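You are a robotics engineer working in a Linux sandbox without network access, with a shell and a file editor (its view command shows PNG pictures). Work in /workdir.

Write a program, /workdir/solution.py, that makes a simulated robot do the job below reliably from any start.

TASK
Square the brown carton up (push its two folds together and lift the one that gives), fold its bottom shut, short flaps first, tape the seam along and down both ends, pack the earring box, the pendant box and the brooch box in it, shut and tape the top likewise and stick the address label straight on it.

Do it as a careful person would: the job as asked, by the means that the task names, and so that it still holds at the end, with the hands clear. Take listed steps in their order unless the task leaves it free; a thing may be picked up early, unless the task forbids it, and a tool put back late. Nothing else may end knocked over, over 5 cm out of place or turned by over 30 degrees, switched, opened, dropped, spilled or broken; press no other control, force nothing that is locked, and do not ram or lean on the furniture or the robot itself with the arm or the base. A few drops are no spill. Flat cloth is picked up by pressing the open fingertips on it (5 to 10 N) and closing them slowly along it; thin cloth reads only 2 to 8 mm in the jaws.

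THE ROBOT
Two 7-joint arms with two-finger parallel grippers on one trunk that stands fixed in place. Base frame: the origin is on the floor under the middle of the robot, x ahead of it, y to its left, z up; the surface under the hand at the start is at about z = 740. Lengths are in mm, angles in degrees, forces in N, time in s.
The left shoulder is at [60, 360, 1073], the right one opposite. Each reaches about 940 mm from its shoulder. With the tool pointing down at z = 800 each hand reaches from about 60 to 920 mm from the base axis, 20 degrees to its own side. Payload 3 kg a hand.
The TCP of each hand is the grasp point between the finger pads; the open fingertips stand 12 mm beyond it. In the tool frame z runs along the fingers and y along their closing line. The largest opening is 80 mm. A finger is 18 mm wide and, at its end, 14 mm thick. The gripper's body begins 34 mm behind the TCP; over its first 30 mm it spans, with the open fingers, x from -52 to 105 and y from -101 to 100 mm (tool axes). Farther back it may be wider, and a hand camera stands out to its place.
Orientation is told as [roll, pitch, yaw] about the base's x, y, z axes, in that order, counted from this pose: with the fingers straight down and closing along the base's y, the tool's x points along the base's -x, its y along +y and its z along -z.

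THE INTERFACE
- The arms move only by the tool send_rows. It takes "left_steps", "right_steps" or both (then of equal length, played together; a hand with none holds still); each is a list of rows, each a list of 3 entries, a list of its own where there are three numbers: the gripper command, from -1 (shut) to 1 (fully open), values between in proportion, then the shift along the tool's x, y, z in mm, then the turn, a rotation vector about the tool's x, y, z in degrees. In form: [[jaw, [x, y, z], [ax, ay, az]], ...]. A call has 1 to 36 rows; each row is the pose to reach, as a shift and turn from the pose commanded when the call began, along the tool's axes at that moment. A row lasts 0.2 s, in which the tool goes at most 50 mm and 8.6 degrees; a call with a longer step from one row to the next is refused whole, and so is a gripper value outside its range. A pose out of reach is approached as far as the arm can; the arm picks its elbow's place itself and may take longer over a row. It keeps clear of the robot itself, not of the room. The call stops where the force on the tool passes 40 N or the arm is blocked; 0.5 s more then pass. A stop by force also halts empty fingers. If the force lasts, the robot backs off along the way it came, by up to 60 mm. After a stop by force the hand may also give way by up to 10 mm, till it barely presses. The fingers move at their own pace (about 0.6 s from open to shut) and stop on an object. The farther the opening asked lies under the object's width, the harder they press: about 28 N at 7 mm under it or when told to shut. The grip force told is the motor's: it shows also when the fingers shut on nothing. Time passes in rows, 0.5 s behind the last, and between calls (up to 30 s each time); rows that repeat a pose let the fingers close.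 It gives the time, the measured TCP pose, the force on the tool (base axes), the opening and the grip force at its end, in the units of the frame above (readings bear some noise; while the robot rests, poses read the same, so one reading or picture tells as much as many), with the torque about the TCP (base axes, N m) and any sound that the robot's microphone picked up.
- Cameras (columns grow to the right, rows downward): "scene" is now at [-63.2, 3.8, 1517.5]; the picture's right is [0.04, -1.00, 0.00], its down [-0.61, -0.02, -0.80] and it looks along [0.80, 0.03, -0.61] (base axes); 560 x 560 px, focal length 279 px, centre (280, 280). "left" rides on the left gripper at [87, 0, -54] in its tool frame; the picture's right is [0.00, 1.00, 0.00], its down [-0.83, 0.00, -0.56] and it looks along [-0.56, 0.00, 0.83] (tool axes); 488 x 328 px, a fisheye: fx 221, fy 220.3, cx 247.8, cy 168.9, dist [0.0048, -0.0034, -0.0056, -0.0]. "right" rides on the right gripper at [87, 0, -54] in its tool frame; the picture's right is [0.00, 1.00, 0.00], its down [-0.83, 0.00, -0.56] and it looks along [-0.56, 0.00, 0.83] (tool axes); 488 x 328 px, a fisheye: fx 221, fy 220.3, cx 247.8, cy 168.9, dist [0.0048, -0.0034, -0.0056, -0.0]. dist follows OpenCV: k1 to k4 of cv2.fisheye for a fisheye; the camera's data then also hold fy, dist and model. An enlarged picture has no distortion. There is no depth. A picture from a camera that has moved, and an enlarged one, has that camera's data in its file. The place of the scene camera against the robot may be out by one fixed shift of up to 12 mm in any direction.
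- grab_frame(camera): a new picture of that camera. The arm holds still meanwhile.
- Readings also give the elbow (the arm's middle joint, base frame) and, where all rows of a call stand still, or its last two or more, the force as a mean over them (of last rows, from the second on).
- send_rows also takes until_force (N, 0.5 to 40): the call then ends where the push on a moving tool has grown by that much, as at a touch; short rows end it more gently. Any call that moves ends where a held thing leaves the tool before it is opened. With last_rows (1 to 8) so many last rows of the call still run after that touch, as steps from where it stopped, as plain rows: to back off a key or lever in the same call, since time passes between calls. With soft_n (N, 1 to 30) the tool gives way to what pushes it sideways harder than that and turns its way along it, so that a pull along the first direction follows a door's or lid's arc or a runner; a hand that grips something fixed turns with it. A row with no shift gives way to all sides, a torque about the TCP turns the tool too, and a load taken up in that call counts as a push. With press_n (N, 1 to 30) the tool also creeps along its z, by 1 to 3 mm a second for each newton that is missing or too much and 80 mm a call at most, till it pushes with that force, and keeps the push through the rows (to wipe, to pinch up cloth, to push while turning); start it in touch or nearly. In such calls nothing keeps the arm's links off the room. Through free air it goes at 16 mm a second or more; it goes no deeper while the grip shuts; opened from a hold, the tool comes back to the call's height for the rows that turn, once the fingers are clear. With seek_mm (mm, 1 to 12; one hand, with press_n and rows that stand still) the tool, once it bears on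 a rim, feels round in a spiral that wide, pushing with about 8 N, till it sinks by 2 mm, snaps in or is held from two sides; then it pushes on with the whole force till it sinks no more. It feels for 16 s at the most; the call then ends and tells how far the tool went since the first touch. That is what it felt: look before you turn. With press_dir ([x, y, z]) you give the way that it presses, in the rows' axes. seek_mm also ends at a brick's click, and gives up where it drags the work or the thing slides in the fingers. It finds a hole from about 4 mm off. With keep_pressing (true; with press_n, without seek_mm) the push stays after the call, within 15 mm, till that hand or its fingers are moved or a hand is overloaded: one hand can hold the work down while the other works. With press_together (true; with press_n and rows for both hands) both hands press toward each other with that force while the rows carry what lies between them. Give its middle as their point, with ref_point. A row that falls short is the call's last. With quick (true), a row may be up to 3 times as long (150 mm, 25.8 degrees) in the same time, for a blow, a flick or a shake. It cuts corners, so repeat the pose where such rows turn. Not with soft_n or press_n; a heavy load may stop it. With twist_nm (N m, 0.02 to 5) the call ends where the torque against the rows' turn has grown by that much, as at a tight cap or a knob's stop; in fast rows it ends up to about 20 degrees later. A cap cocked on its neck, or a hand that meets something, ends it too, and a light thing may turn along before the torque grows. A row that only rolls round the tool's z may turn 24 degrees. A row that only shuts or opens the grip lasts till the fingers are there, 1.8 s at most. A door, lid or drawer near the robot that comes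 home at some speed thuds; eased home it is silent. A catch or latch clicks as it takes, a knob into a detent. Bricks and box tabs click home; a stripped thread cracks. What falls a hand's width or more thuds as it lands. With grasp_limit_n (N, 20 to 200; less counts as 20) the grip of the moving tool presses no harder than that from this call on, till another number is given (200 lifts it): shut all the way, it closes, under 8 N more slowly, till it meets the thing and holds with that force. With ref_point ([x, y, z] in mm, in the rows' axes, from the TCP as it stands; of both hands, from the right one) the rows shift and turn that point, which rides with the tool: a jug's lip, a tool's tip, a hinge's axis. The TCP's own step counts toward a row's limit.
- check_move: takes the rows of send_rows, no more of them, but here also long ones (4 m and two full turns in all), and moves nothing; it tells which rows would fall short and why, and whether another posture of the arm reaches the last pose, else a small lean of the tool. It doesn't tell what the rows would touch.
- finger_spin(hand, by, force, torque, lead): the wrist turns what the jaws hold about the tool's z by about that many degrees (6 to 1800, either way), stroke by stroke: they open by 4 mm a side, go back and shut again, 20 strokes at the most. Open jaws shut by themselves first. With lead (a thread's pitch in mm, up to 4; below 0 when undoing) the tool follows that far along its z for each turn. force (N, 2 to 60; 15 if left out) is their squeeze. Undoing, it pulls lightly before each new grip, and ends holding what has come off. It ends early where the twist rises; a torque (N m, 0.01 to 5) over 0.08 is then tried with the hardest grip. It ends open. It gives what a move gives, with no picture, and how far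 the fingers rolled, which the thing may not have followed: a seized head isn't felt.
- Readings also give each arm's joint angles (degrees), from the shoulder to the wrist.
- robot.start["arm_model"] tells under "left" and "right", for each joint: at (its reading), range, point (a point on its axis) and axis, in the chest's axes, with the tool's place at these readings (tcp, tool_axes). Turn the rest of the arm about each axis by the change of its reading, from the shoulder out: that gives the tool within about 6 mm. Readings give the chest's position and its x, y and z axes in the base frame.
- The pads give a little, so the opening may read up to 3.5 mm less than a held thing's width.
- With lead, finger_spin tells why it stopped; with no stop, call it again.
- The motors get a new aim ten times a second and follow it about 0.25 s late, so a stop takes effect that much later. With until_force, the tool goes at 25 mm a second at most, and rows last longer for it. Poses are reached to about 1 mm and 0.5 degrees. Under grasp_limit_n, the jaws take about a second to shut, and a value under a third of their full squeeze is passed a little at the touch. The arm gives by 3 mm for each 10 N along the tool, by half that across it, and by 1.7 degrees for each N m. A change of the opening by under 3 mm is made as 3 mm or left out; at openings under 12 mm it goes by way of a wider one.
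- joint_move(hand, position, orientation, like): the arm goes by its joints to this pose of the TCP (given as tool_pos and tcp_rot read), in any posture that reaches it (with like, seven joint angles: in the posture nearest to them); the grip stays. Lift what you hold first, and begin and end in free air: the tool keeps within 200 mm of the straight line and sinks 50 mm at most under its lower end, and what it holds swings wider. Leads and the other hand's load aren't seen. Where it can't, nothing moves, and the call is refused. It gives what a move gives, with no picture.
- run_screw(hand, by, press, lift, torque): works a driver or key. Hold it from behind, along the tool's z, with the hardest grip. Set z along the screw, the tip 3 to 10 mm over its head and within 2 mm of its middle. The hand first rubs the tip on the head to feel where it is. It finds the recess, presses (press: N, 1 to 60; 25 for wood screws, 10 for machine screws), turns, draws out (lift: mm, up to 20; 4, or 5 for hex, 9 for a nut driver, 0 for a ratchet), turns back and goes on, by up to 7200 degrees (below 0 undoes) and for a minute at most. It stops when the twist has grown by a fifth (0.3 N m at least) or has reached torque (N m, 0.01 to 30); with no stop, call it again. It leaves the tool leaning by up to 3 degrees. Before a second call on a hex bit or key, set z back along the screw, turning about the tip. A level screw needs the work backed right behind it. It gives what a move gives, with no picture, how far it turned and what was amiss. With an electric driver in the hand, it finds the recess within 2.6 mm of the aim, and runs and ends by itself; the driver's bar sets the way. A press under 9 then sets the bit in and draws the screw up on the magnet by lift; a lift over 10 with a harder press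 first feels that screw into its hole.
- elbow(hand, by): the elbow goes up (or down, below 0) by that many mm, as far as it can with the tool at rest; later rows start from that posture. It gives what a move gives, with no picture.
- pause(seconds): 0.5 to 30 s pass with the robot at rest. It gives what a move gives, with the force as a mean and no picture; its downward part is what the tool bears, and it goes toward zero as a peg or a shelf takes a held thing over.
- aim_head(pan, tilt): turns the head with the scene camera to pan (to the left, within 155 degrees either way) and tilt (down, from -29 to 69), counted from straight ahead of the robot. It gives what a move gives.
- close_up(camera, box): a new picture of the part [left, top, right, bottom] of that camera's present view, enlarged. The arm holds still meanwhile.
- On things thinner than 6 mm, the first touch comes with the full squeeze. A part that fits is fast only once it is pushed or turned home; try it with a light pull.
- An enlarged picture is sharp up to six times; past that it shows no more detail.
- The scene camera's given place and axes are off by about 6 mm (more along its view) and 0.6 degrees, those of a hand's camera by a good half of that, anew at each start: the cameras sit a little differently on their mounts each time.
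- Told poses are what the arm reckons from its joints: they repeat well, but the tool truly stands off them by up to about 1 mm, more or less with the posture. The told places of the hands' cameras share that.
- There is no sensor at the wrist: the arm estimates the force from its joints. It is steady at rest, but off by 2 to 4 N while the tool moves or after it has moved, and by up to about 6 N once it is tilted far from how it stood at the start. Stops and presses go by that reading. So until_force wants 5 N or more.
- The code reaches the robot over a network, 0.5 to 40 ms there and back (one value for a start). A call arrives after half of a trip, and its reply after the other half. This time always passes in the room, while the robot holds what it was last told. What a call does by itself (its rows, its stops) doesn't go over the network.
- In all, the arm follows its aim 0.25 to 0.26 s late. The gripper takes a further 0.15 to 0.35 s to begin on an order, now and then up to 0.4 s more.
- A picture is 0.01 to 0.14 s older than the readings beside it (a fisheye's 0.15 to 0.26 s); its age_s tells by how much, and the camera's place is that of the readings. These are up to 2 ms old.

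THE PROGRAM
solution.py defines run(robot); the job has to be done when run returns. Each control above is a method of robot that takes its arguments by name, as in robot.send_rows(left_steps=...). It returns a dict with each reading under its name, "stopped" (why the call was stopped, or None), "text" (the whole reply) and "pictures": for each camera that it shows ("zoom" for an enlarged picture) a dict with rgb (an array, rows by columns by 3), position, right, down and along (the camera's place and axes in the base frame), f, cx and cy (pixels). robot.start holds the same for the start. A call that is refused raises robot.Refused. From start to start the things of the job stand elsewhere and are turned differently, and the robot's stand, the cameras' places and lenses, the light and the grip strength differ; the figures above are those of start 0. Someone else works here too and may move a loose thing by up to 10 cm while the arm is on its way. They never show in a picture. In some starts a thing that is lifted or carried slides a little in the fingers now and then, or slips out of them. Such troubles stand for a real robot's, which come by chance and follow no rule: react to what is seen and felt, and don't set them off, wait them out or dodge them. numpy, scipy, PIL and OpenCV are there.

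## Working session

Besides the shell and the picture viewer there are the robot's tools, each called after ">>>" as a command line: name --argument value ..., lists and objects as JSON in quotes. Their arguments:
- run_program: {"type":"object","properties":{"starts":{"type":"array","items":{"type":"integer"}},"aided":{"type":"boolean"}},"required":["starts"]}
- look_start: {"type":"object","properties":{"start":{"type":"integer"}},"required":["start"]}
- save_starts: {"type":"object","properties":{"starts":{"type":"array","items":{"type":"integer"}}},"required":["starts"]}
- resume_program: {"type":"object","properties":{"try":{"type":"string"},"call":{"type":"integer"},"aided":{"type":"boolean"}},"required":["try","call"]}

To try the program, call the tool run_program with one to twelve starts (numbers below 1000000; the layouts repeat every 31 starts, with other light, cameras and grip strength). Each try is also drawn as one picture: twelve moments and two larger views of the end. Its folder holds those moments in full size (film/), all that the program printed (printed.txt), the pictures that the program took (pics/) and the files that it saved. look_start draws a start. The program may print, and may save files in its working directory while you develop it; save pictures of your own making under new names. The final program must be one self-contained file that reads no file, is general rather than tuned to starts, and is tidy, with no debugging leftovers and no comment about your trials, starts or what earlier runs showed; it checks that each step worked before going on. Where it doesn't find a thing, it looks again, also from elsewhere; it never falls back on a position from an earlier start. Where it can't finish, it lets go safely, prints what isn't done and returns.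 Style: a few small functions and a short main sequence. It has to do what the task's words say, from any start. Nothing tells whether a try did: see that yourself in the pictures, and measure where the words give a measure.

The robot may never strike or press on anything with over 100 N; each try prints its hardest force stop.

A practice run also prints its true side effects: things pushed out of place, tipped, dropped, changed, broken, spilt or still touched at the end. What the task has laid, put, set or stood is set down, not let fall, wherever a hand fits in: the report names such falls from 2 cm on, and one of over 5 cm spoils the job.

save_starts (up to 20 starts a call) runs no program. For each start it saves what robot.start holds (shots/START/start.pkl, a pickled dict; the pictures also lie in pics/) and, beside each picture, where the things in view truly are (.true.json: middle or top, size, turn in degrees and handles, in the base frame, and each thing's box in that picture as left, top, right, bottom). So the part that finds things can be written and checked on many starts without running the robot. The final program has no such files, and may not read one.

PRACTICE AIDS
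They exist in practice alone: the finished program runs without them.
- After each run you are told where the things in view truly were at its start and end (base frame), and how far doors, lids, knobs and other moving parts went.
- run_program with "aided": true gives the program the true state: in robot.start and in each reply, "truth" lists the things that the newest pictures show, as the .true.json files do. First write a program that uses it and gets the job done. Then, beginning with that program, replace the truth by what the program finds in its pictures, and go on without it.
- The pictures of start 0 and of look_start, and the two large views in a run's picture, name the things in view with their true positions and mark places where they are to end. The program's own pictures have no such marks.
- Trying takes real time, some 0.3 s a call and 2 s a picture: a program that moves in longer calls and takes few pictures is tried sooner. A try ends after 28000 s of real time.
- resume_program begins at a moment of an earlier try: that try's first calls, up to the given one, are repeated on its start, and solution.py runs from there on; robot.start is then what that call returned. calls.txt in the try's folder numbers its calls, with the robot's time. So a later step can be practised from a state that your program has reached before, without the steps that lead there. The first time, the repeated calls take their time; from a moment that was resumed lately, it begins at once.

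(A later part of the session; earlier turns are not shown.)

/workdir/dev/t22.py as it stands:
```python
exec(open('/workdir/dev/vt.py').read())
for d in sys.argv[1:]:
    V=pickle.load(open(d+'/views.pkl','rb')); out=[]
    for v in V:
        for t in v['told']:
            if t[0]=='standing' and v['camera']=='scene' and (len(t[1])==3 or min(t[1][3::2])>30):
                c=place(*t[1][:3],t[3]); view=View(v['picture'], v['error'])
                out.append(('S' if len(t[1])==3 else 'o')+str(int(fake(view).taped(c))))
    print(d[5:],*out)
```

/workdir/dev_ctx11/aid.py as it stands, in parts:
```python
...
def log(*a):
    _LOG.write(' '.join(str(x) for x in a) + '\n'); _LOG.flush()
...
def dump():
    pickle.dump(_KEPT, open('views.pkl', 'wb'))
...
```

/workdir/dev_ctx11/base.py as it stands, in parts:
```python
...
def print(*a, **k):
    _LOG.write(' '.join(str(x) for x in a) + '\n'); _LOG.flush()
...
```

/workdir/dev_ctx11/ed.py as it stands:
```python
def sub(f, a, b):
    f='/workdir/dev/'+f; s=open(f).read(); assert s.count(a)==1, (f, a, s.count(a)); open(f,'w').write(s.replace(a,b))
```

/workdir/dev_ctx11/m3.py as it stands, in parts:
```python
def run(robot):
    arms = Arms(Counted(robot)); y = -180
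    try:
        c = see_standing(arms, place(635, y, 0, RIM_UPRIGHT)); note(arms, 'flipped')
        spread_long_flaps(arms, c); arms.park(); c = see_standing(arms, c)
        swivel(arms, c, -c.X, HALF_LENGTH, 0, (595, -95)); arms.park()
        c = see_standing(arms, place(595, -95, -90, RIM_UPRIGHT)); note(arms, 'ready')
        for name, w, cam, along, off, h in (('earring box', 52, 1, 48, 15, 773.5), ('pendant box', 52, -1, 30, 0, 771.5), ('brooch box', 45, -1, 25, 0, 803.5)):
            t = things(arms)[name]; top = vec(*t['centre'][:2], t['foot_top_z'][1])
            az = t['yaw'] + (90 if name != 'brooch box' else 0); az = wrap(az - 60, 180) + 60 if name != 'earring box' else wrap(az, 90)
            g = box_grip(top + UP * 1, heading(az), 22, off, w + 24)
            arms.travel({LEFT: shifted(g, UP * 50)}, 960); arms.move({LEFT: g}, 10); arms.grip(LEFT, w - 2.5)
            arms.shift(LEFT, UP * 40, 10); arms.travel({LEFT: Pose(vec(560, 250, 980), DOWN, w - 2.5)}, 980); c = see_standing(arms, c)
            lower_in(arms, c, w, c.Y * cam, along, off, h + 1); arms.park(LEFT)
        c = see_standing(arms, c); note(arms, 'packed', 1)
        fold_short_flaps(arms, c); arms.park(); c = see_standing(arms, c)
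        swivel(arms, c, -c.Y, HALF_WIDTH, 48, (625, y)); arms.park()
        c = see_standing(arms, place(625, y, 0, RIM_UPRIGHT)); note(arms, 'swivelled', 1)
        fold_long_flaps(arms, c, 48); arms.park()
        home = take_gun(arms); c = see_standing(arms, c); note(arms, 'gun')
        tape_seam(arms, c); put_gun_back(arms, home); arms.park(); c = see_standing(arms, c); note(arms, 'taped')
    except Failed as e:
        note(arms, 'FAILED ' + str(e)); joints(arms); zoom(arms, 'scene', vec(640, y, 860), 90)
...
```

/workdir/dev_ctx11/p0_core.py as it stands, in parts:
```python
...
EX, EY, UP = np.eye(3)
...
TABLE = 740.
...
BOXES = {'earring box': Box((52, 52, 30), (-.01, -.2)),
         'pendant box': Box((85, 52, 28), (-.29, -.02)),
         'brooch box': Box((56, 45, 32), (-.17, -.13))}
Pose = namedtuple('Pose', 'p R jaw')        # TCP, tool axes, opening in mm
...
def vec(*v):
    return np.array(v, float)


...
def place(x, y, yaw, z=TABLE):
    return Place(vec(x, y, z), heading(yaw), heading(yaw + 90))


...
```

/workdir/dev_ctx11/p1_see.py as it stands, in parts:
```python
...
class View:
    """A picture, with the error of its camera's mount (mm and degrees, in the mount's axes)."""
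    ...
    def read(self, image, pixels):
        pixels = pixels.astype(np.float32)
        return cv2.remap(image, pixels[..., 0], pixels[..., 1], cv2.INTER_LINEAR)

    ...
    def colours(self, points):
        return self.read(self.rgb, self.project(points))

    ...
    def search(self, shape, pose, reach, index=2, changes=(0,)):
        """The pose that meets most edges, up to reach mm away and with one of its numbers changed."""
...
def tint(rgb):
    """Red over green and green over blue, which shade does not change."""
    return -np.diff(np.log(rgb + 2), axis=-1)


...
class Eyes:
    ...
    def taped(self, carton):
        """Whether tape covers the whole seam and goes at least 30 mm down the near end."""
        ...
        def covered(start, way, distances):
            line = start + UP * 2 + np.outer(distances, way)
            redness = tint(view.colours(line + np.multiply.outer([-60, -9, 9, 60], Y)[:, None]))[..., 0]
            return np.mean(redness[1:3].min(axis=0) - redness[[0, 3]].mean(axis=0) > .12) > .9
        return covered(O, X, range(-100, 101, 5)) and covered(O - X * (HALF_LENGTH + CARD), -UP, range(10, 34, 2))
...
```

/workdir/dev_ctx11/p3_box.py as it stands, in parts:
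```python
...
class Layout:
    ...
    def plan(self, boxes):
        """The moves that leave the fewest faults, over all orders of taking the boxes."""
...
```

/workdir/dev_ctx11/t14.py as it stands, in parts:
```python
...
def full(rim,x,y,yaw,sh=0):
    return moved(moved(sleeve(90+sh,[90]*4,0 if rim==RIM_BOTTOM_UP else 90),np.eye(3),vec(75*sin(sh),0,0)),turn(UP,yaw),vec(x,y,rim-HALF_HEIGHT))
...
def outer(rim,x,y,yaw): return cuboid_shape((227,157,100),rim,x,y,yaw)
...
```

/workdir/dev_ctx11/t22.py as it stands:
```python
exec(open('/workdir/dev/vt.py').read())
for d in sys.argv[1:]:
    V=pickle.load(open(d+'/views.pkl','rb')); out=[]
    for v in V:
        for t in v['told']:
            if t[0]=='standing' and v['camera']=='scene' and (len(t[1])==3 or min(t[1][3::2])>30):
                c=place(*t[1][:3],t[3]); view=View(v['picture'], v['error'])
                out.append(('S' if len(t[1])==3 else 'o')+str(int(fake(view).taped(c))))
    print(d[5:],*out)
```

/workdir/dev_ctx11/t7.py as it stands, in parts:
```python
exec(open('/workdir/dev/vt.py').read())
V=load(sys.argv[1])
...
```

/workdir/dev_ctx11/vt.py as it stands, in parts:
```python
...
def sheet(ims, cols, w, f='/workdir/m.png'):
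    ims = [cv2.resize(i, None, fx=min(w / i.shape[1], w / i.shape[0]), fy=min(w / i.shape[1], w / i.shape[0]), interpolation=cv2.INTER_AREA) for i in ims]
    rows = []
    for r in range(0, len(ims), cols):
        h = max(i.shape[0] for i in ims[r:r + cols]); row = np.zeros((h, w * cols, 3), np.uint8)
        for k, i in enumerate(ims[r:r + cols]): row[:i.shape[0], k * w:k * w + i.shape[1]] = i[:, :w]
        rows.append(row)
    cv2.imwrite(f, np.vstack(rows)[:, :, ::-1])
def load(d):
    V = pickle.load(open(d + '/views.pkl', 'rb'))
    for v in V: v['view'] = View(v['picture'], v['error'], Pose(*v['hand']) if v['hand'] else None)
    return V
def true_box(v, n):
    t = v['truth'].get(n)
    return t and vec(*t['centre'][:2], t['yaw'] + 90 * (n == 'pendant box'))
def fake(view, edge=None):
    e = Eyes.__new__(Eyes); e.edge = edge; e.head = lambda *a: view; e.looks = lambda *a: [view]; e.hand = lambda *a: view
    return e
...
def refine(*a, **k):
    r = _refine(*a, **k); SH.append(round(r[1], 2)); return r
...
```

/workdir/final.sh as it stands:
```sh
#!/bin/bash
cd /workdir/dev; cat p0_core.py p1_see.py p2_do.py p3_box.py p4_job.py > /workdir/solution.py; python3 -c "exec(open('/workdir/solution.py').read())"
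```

```bash
cd /workdir; cat dev/t7.py; python3 - <<'EOF'
exec(open('/workdir/dev/vt.py').read())
ims=[]
for d,ns in (('079_start110',(176,215,216,368,369,370)),('079_start123',(31,240,244,248)),('079_start124',(374,))):
    V=pickle.load(open('runs/'+d+'/views.pkl','rb'))
    print([v['n'] for v in V if v['camera']=='scene'])
    for v in V:
        if v['n'] in ns:
            im=v['picture']['rgb'].copy(); cv2.putText(im,'%s #%d'%(d[-3:],v['n']),(5,20),0,.7,(255,255,0),2); ims.append(im)
sheet(ims,3,400)
EOF
```

```text
exec(open('/workdir/dev/vt.py').read())
V=load(sys.argv[1])
print([(v['n'],v['camera'][0]) for v in V])
ims=[v['picture']['rgb'] for v in V if v['n'] in map(int,sys.argv[2:])]
sheet(ims,3,400)
[2, 20, 21, 22, 30, 31, 92, 93, 106, 107, 113, 114, 123, 142, 143, 152, 160, 168, 175, 176, 188, 215, 217, 218, 234, 240, 241, 249, 250, 260, 267, 268, 277, 284, 285, 295, 304, 312, 321, 328, 329, 341, 368, 369, 376, 377, 389, 416, 417, 424, 425, 437, 465, 466, 473, 474, 486, 513, 514, 521, 522, 534, 561, 562, 569, 570, 582, 610, 611]
[2, 20, 21, 22, 30, 31, 77, 78, 96, 97, 103, 104, 113, 132, 133, 146, 154, 162, 169, 170, 182, 210, 212, 213, 233, 239, 240, 249]
[2, 20, 21, 22, 30, 31, 70, 71, 79, 80, 86, 87, 96, 116, 117, 126, 134, 142, 149, 150, 162, 190, 192, 193, 209, 215, 216, 224, 225, 234, 241, 242, 251, 258, 259, 268, 270, 277, 278, 295, 296, 305, 313, 314, 325, 332, 340, 349, 357, 358, 370, 374, 382, 383, 399]
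```

View /workdir/m.png

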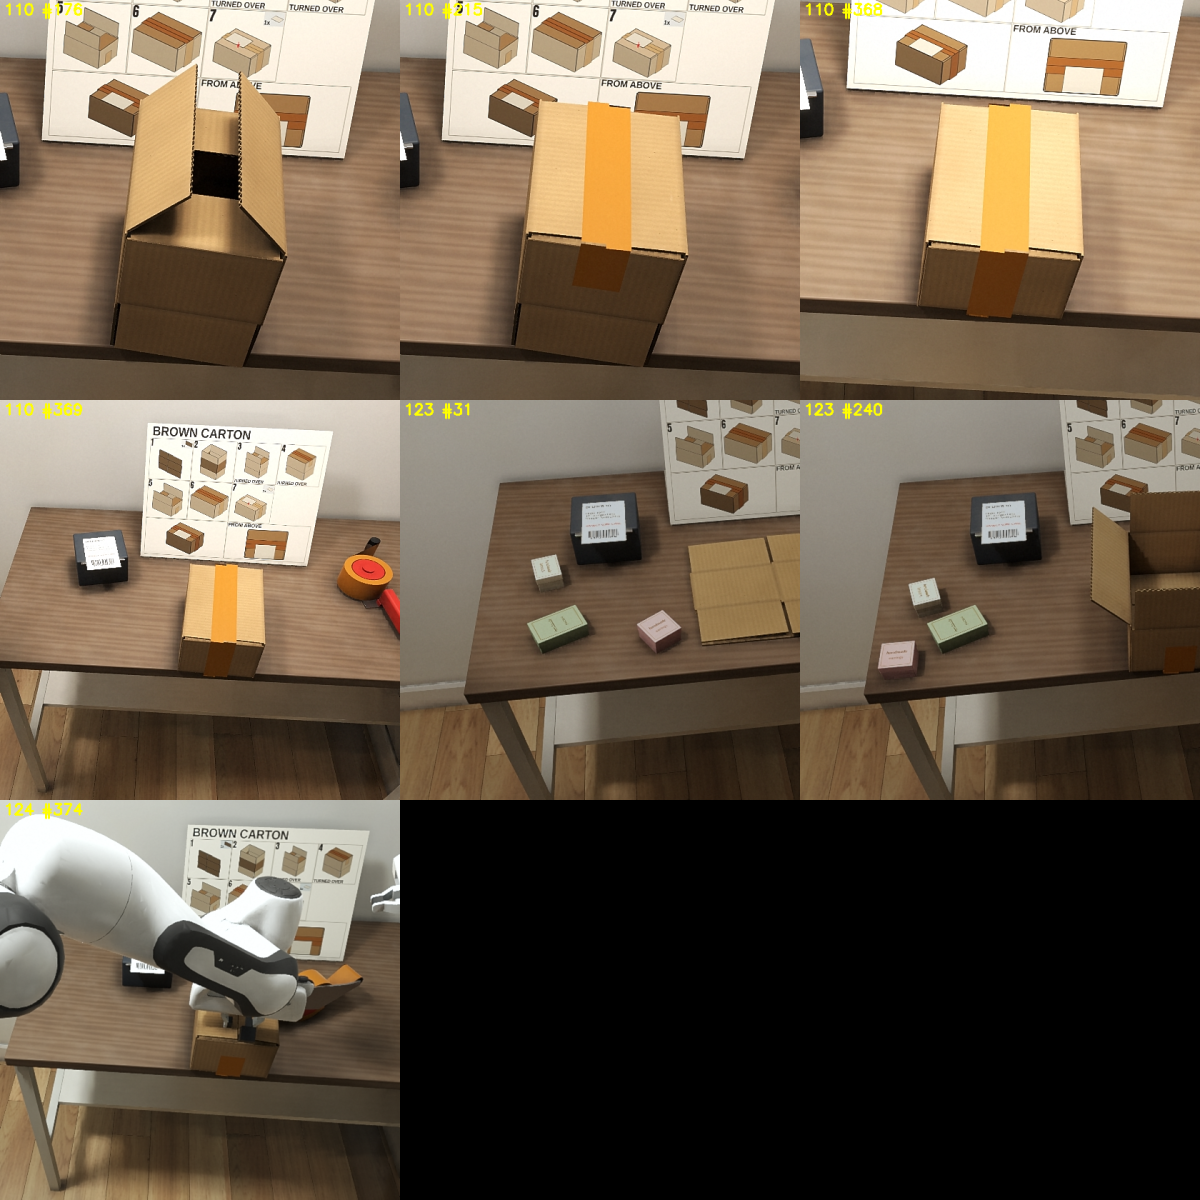

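```bash
cd /workdir; cat > dev/t23.py <<'EOF'
exec(open('/workdir/dev/vt.py').read())
for d in sorted(glob.glob('runs/06[01]_*')+glob.glob('runs/07[29]_*')):
    if not os.path.exists(d+'/views.pkl'): continue
    V=pickle.load(open(d+'/views.pkl','rb')); out=[]; seen=set()
    for v in V:
        for t in v['told']:
            if t[0]=='standing' and v['camera']=='scene' and len(t[1])==3 and t[3] not in seen:
                seen.add(t[3]); O,X,Y=place(*t[1][:3],t[3]); view=View(v['picture'], v['error'])
                for start,way,ds in ((O,X,range(-100,101,5)),(O-X*113.5,-UP,range(10,34,2))):
                    line=start+UP*2+np.outer(ds,way)
                    T=tint(view.colours(line+np.multiply.outer([-60,-9,9,60],Y)[:,None]))
                    T=np.dstack([T,T.sum(axis=2)])
                    q=np.quantile(T[1:3].min(axis=0)-T[[0,3]].mean(axis=0),.08,axis=0)
                    out.append('%.2f/%.2f/%.2f'%tuple(q))
    print(d[5:],*out)
EOF
python3 dev/t23.py
cat > dev/t24.py <<'EOF'
exec(open('/workdir/dev/vt.py').read())
rows=[]
for d in sorted(glob.glob('runs/06[01]_*')+glob.glob('runs/07[29]_*')):
    if not os.path.exists(d+'/views.pkl'): continue
    V=pickle.load(open(d+'/views.pkl','rb')); n=0
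    front=int(re.search(r'front=(\d+)',open(d+'/log.txt').read())[1])
    for v in V:
        if v['picture']['rgb'].shape[0]<10: continue
        pose=v['hand']
        if (v['camera']=='scene' and any(t[0] in BOXES for t in v['told'])) or (pose and abs(pose[0][2]-1060)<5):
            view=View(v['picture'], v['error'])
            wood=view.plan(TABLE, vec(front+20,0),(320,180)).reshape(-1,3); wood=np.median(wood[wood.any(axis=1)],axis=0)
            for name,b in BOXES.items():
                t=v['truth'].get(name)
                if t and t['centre'][2]<758:
                    c=np.median(view.plan(TABLE+b.size[2],vec(*t['centre'][:2])-17,(35,35)).reshape(-1,3),axis=0)
                    rows.append((d[5:],v['n'],v['camera'],name,c,wood))
pickle.dump(rows,open('/tmp/cols.pkl','wb'))
EOF
python3 dev/t24.py; python3 - <<'EOF'
exec(open('/workdir/dev/vt.py').read())
rows=pickle.load(open('/tmp/cols.pkl','rb'))
import matplotlib; matplotlib.use('Agg'); import matplotlib.pyplot as plt
f,a=plt.subplots(1,2,figsize=(12,6))
for name,col in zip(BOXES,'rgk'):
    for cam,mk in (('scene','.'),('left','x')):
        R=[r for r in rows if r[3]==name and r[2]==cam and r[4].max()<250]
        T=np.array([tint(r[4])-tint(r[5]) for r in R]); B=np.array([r[4][1]/r[5][1] for r in R])
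        a[0].plot(*T.T,mk,color=col); a[1].plot(T[:,0],B,mk,color=col)
        print(name,cam,len(R),np.median(T,axis=0).round(2).tolist(),B.min())
for r in rows:
    if r[0]=='079_start123' and r[3]=='earring box': print(r[1:3],r[4],r[5],(tint(r[4])-tint(r[5])).round(2).tolist())
plt.savefig('/workdir/m.png',dpi=95)
EOF
```

```text
060_start36 0.17/0.54/0.72 0.25/0.59/0.86
060_start37
060_start43 0.17/0.53/0.72 0.29/0.76/1.06 0.18/0.53/0.71 0.30/0.79/1.12
060_start45 0.20/0.55/0.75 0.27/0.61/0.88 0.20/0.53/0.74 0.28/0.66/0.94
060_start46 0.17/0.58/0.75 0.28/0.67/0.95 0.17/0.57/0.74 0.27/0.64/0.92
060_start47 0.17/0.44/0.63 0.25/0.62/0.91 0.17/0.45/0.64 0.26/0.66/0.94
060_start59 0.18/0.49/0.68 0.24/0.52/0.80 0.18/0.48/0.68 0.24/0.52/0.75
060_start60 0.19/0.60/0.80 0.28/0.72/1.01
060_start63
060_start71 0.20/0.61/0.82 0.28/0.68/0.97 0.21/0.60/0.82 0.28/0.73/1.02
060_start80 0.19/0.57/0.77 0.26/0.59/0.85 0.20/0.57/0.78 0.28/0.66/0.96
060_start85 0.15/0.53/0.70 0.25/0.69/0.97
061_start100 0.21/0.53/0.75 0.27/0.72/0.99 0.22/0.52/0.74 0.26/0.74/1.02
061_start101 0.19/0.53/0.73 0.28/0.65/0.94 0.20/0.51/0.72 0.26/0.67/0.96
061_start102 0.19/0.57/0.77 0.27/0.62/0.89 0.20/0.56/0.77 0.26/0.65/0.92
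061_start107
061_start116 0.16/0.55/0.72 0.28/0.64/0.95
061_start122 0.18/0.58/0.77 0.28/0.81/1.09 0.19/0.56/0.76 0.25/0.67/0.94
061_start93
061_start94 0.18/0.62/0.80 0.28/0.76/1.05 0.19/0.60/0.79 0.29/0.71/1.01
061_start95 0.19/0.51/0.71 0.26/0.57/0.84 0.20/0.49/0.69 0.25/0.55/0.82
061_start96 0.19/0.60/0.79 0.28/0.66/0.95 0.20/0.57/0.77 0.26/0.64/0.92
061_start97 0.21/0.60/0.81 0.29/0.64/0.93 0.22/0.59/0.81 0.29/0.73/1.02
061_start99 0.18/0.55/0.74 0.26/0.56/0.84 0.18/0.54/0.73 0.25/0.55/0.81
072_start103 0.18/0.58/0.76 0.28/0.61/0.91 0.19/0.56/0.75 0.27/0.67/0.96
072_start104 0.20/0.49/0.70 0.27/0.72/1.03 0.21/0.48/0.70 0.24/0.70/0.96
072_start106
072_start107 0.17/0.55/0.73 0.28/0.56/0.86 0.17/0.54/0.72 0.25/0.53/0.81
072_start110
072_start112 0.18/0.61/0.80 0.30/0.67/0.97 0.18/0.59/0.78 0.27/0.59/0.90
072_start113 0.20/0.58/0.79 0.27/0.67/0.96 0.21/0.56/0.78 0.27/0.65/0.94
072_start115 0.19/0.56/0.76 0.27/0.66/0.95 0.19/0.56/0.76 0.27/0.74/1.02
072_start116 0.16/0.55/0.72 0.28/0.64/0.94
072_start117 0.17/0.56/0.73 0.28/0.60/0.90 0.18/0.53/0.71 0.28/0.61/0.91
072_start118 0.16/0.45/0.64 0.26/0.64/0.94 0.16/0.47/0.64 0.30/0.71/1.01
072_start97 0.21/0.60/0.81 0.27/0.61/0.87 0.21/0.59/0.81 0.28/0.72/1.02
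079_start110 0.18/0.53/0.72 0.25/0.60/0.86
079_start116 0.16/0.55/0.73 0.26/0.71/0.99 0.17/0.53/0.70 0.28/0.67/0.95
079_start119 0.17/0.56/0.74 0.26/0.58/0.84 0.19/0.56/0.75 0.24/0.64/0.91
079_start120 0.17/0.58/0.76 0.26/0.57/0.86 0.17/0.58/0.76 0.24/0.55/0.84
079_start123 0.19/0.58/0.78 0.28/0.66/0.96
079_start124 0.19/0.61/0.80 0.28/0.67/0.97
079_start125 0.18/0.53/0.72 0.29/0.69/0.99 0.18/0.52/0.71 0.29/0.75/1.05
079_start129 0.17/0.59/0.77 0.26/0.61/0.88 0.17/0.58/0.76 0.25/0.57/0.83
079_start136 0.17/0.59/0.77 0.29/0.69/1.00 0.18/0.58/0.77 0.29/0.70/1.00
079_start139 0.16/0.52/0.70 0.28/0.69/0.97 0.17/0.52/0.70 0.27/0.66/0.94
079_start147 0.16/0.53/0.70 0.28/0.63/0.93 0.18/0.52/0.72 0.27/0.64/0.93
079_start152 0.21/0.53/0.75 0.27/0.66/0.94 0.21/0.53/0.75 0.27/0.64/0.92Traceback (most recent call last):
  File "<stdin>", line 3, in <module>
ModuleNotFoundError: No module named 'matplotlib'
```

```bash
cd /workdir; python3 - <<'EOF'
exec(open('/workdir/dev/ed.py').read())
sub('p1_see.py', """[:, None]))[..., 0]
            return np.mean(redness[1:3].min(axis=0) - redness[[0, 3]].mean(axis=0) > .12) > .9""", """[:, None])).sum(axis=2)
            return np.mean(redness[1:3].min(axis=0) - redness[[0, 3]].mean(axis=0) > .3) > .9""")
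exec(open('/workdir/dev/vt.py').read())
V=load('runs/079_start110'); v=[v for v in V if v['n']==368][0]; c=[t for u in V if u['n']==341 for t in u['told']][0]
print(fake(v['view']).taped(place(*c[1][:3],c[3])))
rows=pickle.load(open('/tmp/cols.pkl','rb'))
im=np.full((600,1200,3),255,np.uint8)
for name,col in zip(BOXES,((0,0,255),(0,160,0),(0,0,0))):
    for cam,mk in (('scene',2),('left',5)):
        R=[r for r in rows if r[3]==name and r[2]==cam and r[4].max()<250]
        if not R: continue
        T=np.array([tint(r[4])-tint(r[5]) for r in R]); B=np.array([r[4][1]/r[5][1] for r in R])
        for t,b in zip(T,B):
            cv2.circle(im,(int(450+t[0]*1000),int(100-t[1]*1000)),mk,col,1); cv2.circle(im,(int(1050+t[0]*1000),int(600-b*150)),mk,col,1)
        print(name,cam,len(R),np.median(T,axis=0).round(2).tolist(),B.min())
    cv2.circle(im,(int(450+BOXES[name].tint[0]*1000),int(100-BOXES[name].tint[1]*1000)),90,col,1)
cv2.circle(im,(450,100),4,(255,0,0),-1); cv2.line(im,(600,450),(1200,450),(255,0,0))
for r in rows:
    if r[0]=='079_start123' and r[3]=='earring box': print(r[1:3],r[4],r[5],(tint(r[4])-tint(r[5])).round(2).tolist())
cv2.imwrite('m.png',im)
EOF
python3 dev/t22.py runs/079_*
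```

```text
True
earring box scene 183 [-0.11999999731779099, -0.2199999988079071] 0.38722825
earring box left 13 [-0.15000000596046448, -0.23000000417232513] 0.35205343
pendant box scene 453 [-0.27000001072883606, -0.07999999821186066] 1.7764257
pendant box left 17 [-0.2800000011920929, -0.09000000357627869] 1.8231245
brooch box scene 173 [-0.20000000298023224, -0.20000000298023224] 1.1796628
brooch box left 13 [-0.23000000417232513, -0.20000000298023224] 1.6760749
(31, 'scene') [192.2 174.  168.9] [102.7  79.7  59.8] [-0.15000000596046448, -0.25]
(34, 'left') [202.2 163.1 152.6] [131.6 100.1  75.6] [-0.05999999865889549, -0.20999999344348907]
(78, 'scene') [192.  174.  168.8] [103.8  80.6  60.5] [-0.15000000596046448, -0.25]
(81, 'left') [204.7 165.1 154.4] [133.7 101.8  76.9] [-0.05999999865889549, -0.20999999344348907]
(97, 'scene') [192.1 172.1 166.5] [105.3  82.   61.5] [-0.14000000059604645, -0.25]
(104, 'scene') [192.1 172.  166.3] [105.4  82.1  61.5] [-0.14000000059604645, -0.25]
(133, 'scene') [192.2 172.2 166.6] [105.   81.4  60.8] [-0.14000000059604645, -0.25]
(136, 'left') [235.4 217.3 208.6] [140.7 107.   81. ] [-0.1899999976158142, -0.23000000417232513]
(213, 'scene') [192.  171.8 166.1] [104.8  81.4  60.8] [-0.14000000059604645, -0.25]
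(216, 'left') [235.3 217.2 208.8] [140.8 107.   81. ] [-0.1899999976158142, -0.23000000417232513]
(240, 'scene') [192.1 172.3 166.7] [104.2  81.   60.5] [-0.14000000059604645, -0.25]
(243, 'left') [207.7 192.  184.2] [123.3  93.5  70.5] [-0.1899999976158142, -0.23999999463558197]
(247, 'left') [218.5 201.8 194.5] [99.8 75.2 57. ] [-0.20000000298023224, -0.23000000417232513]
079_start110 o0 o0 S1 o0 o0 o1 o1 o1 o1 o1 o1 o1 o1 o1 o1
079_start116 o0 o0 S1 o0 o0 S1 S0 S0
079_start119 o0 o0 S1 o0 o0 S1 S0 S0
079_start120 o0 o0 S1 o0 o0 S1 S0 S0
079_start123 o0 o0 S1
079_start124 o0 o0 S1 o0 o0 o0
079_start125 o0 o0 S1 o0 o0 S1 S0 S0
079_start129 o0 o0 S1 o0 o0 S1 S0 S0
079_start136 o0 o0 S1 o0 o0 S1 S0 S0
079_start139 o0 o0 S1 o0 o0 S1 S0 S0
079_start147 o0 o0 S1 o0 o0 o0 S1 S0 S0
079_start152 o0 o0 S1 o0 o0 o0 o0 S1 S0 S0 S0
```

View /workdir/m.png

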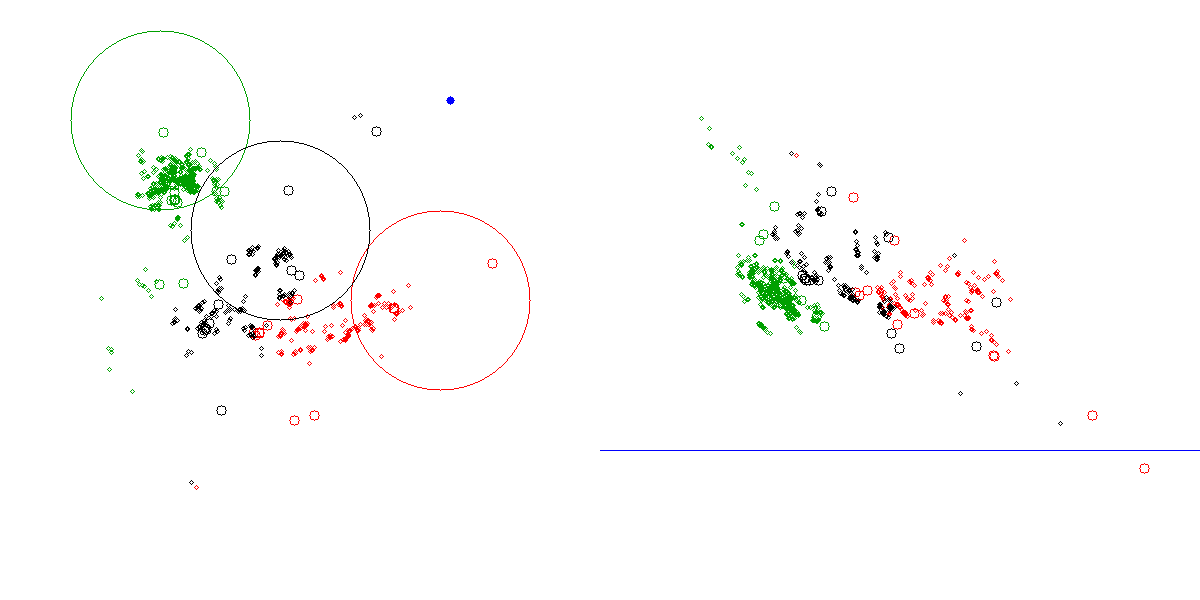

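```bash
cd /workdir; cat > dev/t25.py <<'EOF'
exec(open('/workdir/dev/vt.py').read())
from multiprocessing import Pool
def one(d):
    cv2.setNumThreads(1)
    rows=[]; seen=set()
    V=pickle.load(open(d+'/views.pkl','rb'))
    front=int(re.search(r'front=(\d+)',open(d+'/log.txt').read())[1])
    for v in V:
        pose=v['hand']
        if (v['camera']=='scene' and any(t[0] in BOXES for t in v['told'])) or (pose and abs(pose[0][2]-1060)<5):
            view=None
            for name,b in BOXES.items():
                at=true_box(v,name)
                if at is None or v['truth'][name]['centre'][2]>758: continue
                key=(name,v['camera'],*np.round(at[:2]/15))
                if key in seen: continue
                seen.add(key); view=view or View(v['picture'], v['error'], Pose(*pose) if pose else None)
                wood=view.plan(TABLE, vec(front+20,0),(320,180)).reshape(-1,3); wood=np.median(wood[wood.any(axis=1)],axis=0)
                c=np.median(view.plan(TABLE+b.size[2],at[:2]-17,(35,35)).reshape(-1,3),axis=0); sh=[]
                for h,k in BOXES.items():
                    shape=partial(cuboid_shape,k.size,TABLE+k.size[2])
                    p,s=refine(shape,view.search(shape,vec(*at[:2],0),20,2,range(0,180,6)),[view],tops=3); sh.append(s)
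                rows.append((d[5:],v['n'],v['camera'],name,c,wood,sh,at))
    return rows
if __name__=='__main__':
    ds=[d for d in sorted(glob.glob('runs/06[01]_*')+glob.glob('runs/07[29]_*')) if os.path.exists(d+'/views.pkl')]
    rows=sum(Pool(2).map(one,ds,1),[]); pickle.dump(rows,open('/tmp/fits.pkl','wb'))
EOF
time OMP_NUM_THREADS=1 OPENBLAS_NUM_THREADS=1 python3 dev/t25.py; python3 - <<'EOF'
exec(open('/workdir/dev/vt.py').read())
rows=pickle.load(open('/tmp/fits.pkl','rb')); N=list(BOXES)
for i,name in enumerate(N):
    R=[r for r in rows if r[3]==name]; S=np.array([r[6] for r in R])
    m=S[:,i]-np.delete(S,i,1).max(1)
    print(name,len(R),'own',np.quantile(S[:,i],[0,.02,.1,.5]).round(2).tolist(),'margin',np.quantile(m,[0,.02,.1,.5]).round(2).tolist())
    for r,k in zip(R,m):
        if k<.07 or r[6][i]<.78: print('   ',*r[:3],np.round(r[6],2).tolist(),r[7],r[4],r[5])
EOF
```

```text
earring box 120 own [0.23, 0.78, 0.84, 0.89] margin [-0.21, 0.05, 0.16, 0.24]
    061_start116 200 left [0.77, 0.54, 0.73] [671.  48. 153.] [255.  254.9 254.3] [187.3 156.1 123.1]
    061_start116 355 scene [0.23, 0.43, 0.22] [751.  59.  88.] [49.6 31.2 15.3] [105.4  80.5  56.8]
    061_start116 358 left [0.31, 0.42, 0.27] [751.  59.  88.] [127.9 102.4  66.7] [132.6 106.2  75.7]
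    072_start116 419 left [0.81, 0.76, 0.59] [637. 262.   0.] [255.  253.6 245.7] [155.  123.9  87. ]
pendant box 126 own [0.82, 0.83, 0.86, 0.9] margin [0.07, 0.08, 0.12, 0.19]
brooch box 124 own [0.42, 0.75, 0.83, 0.91] margin [-0.05, 0.09, 0.21, 0.36]
    060_start85 2239 left [0.74, 0.56, 0.75] [860. -42.  -2.] [229.2 231.7 223.6] [151.2 129.2 102.5]
    061_start116 200 left [0.45, 0.47, 0.42] [861. -42.  -3.] [255.  254.8 254. ] [187.3 156.1 123.1]
    061_start94 131 left [0.6, 0.46, 0.76] [805. 311.   0.] [254.5 253.4 245.9] [166.2 126.4  96.7]
    079_start119 5 right [0.65, 0.59, 0.75] [713.  36. -88.] [243.8 244.6 241.1] [138.4 113.5  93.5]
real	1m45.985s
user	3m22.512s
sys	0m6.469s
```

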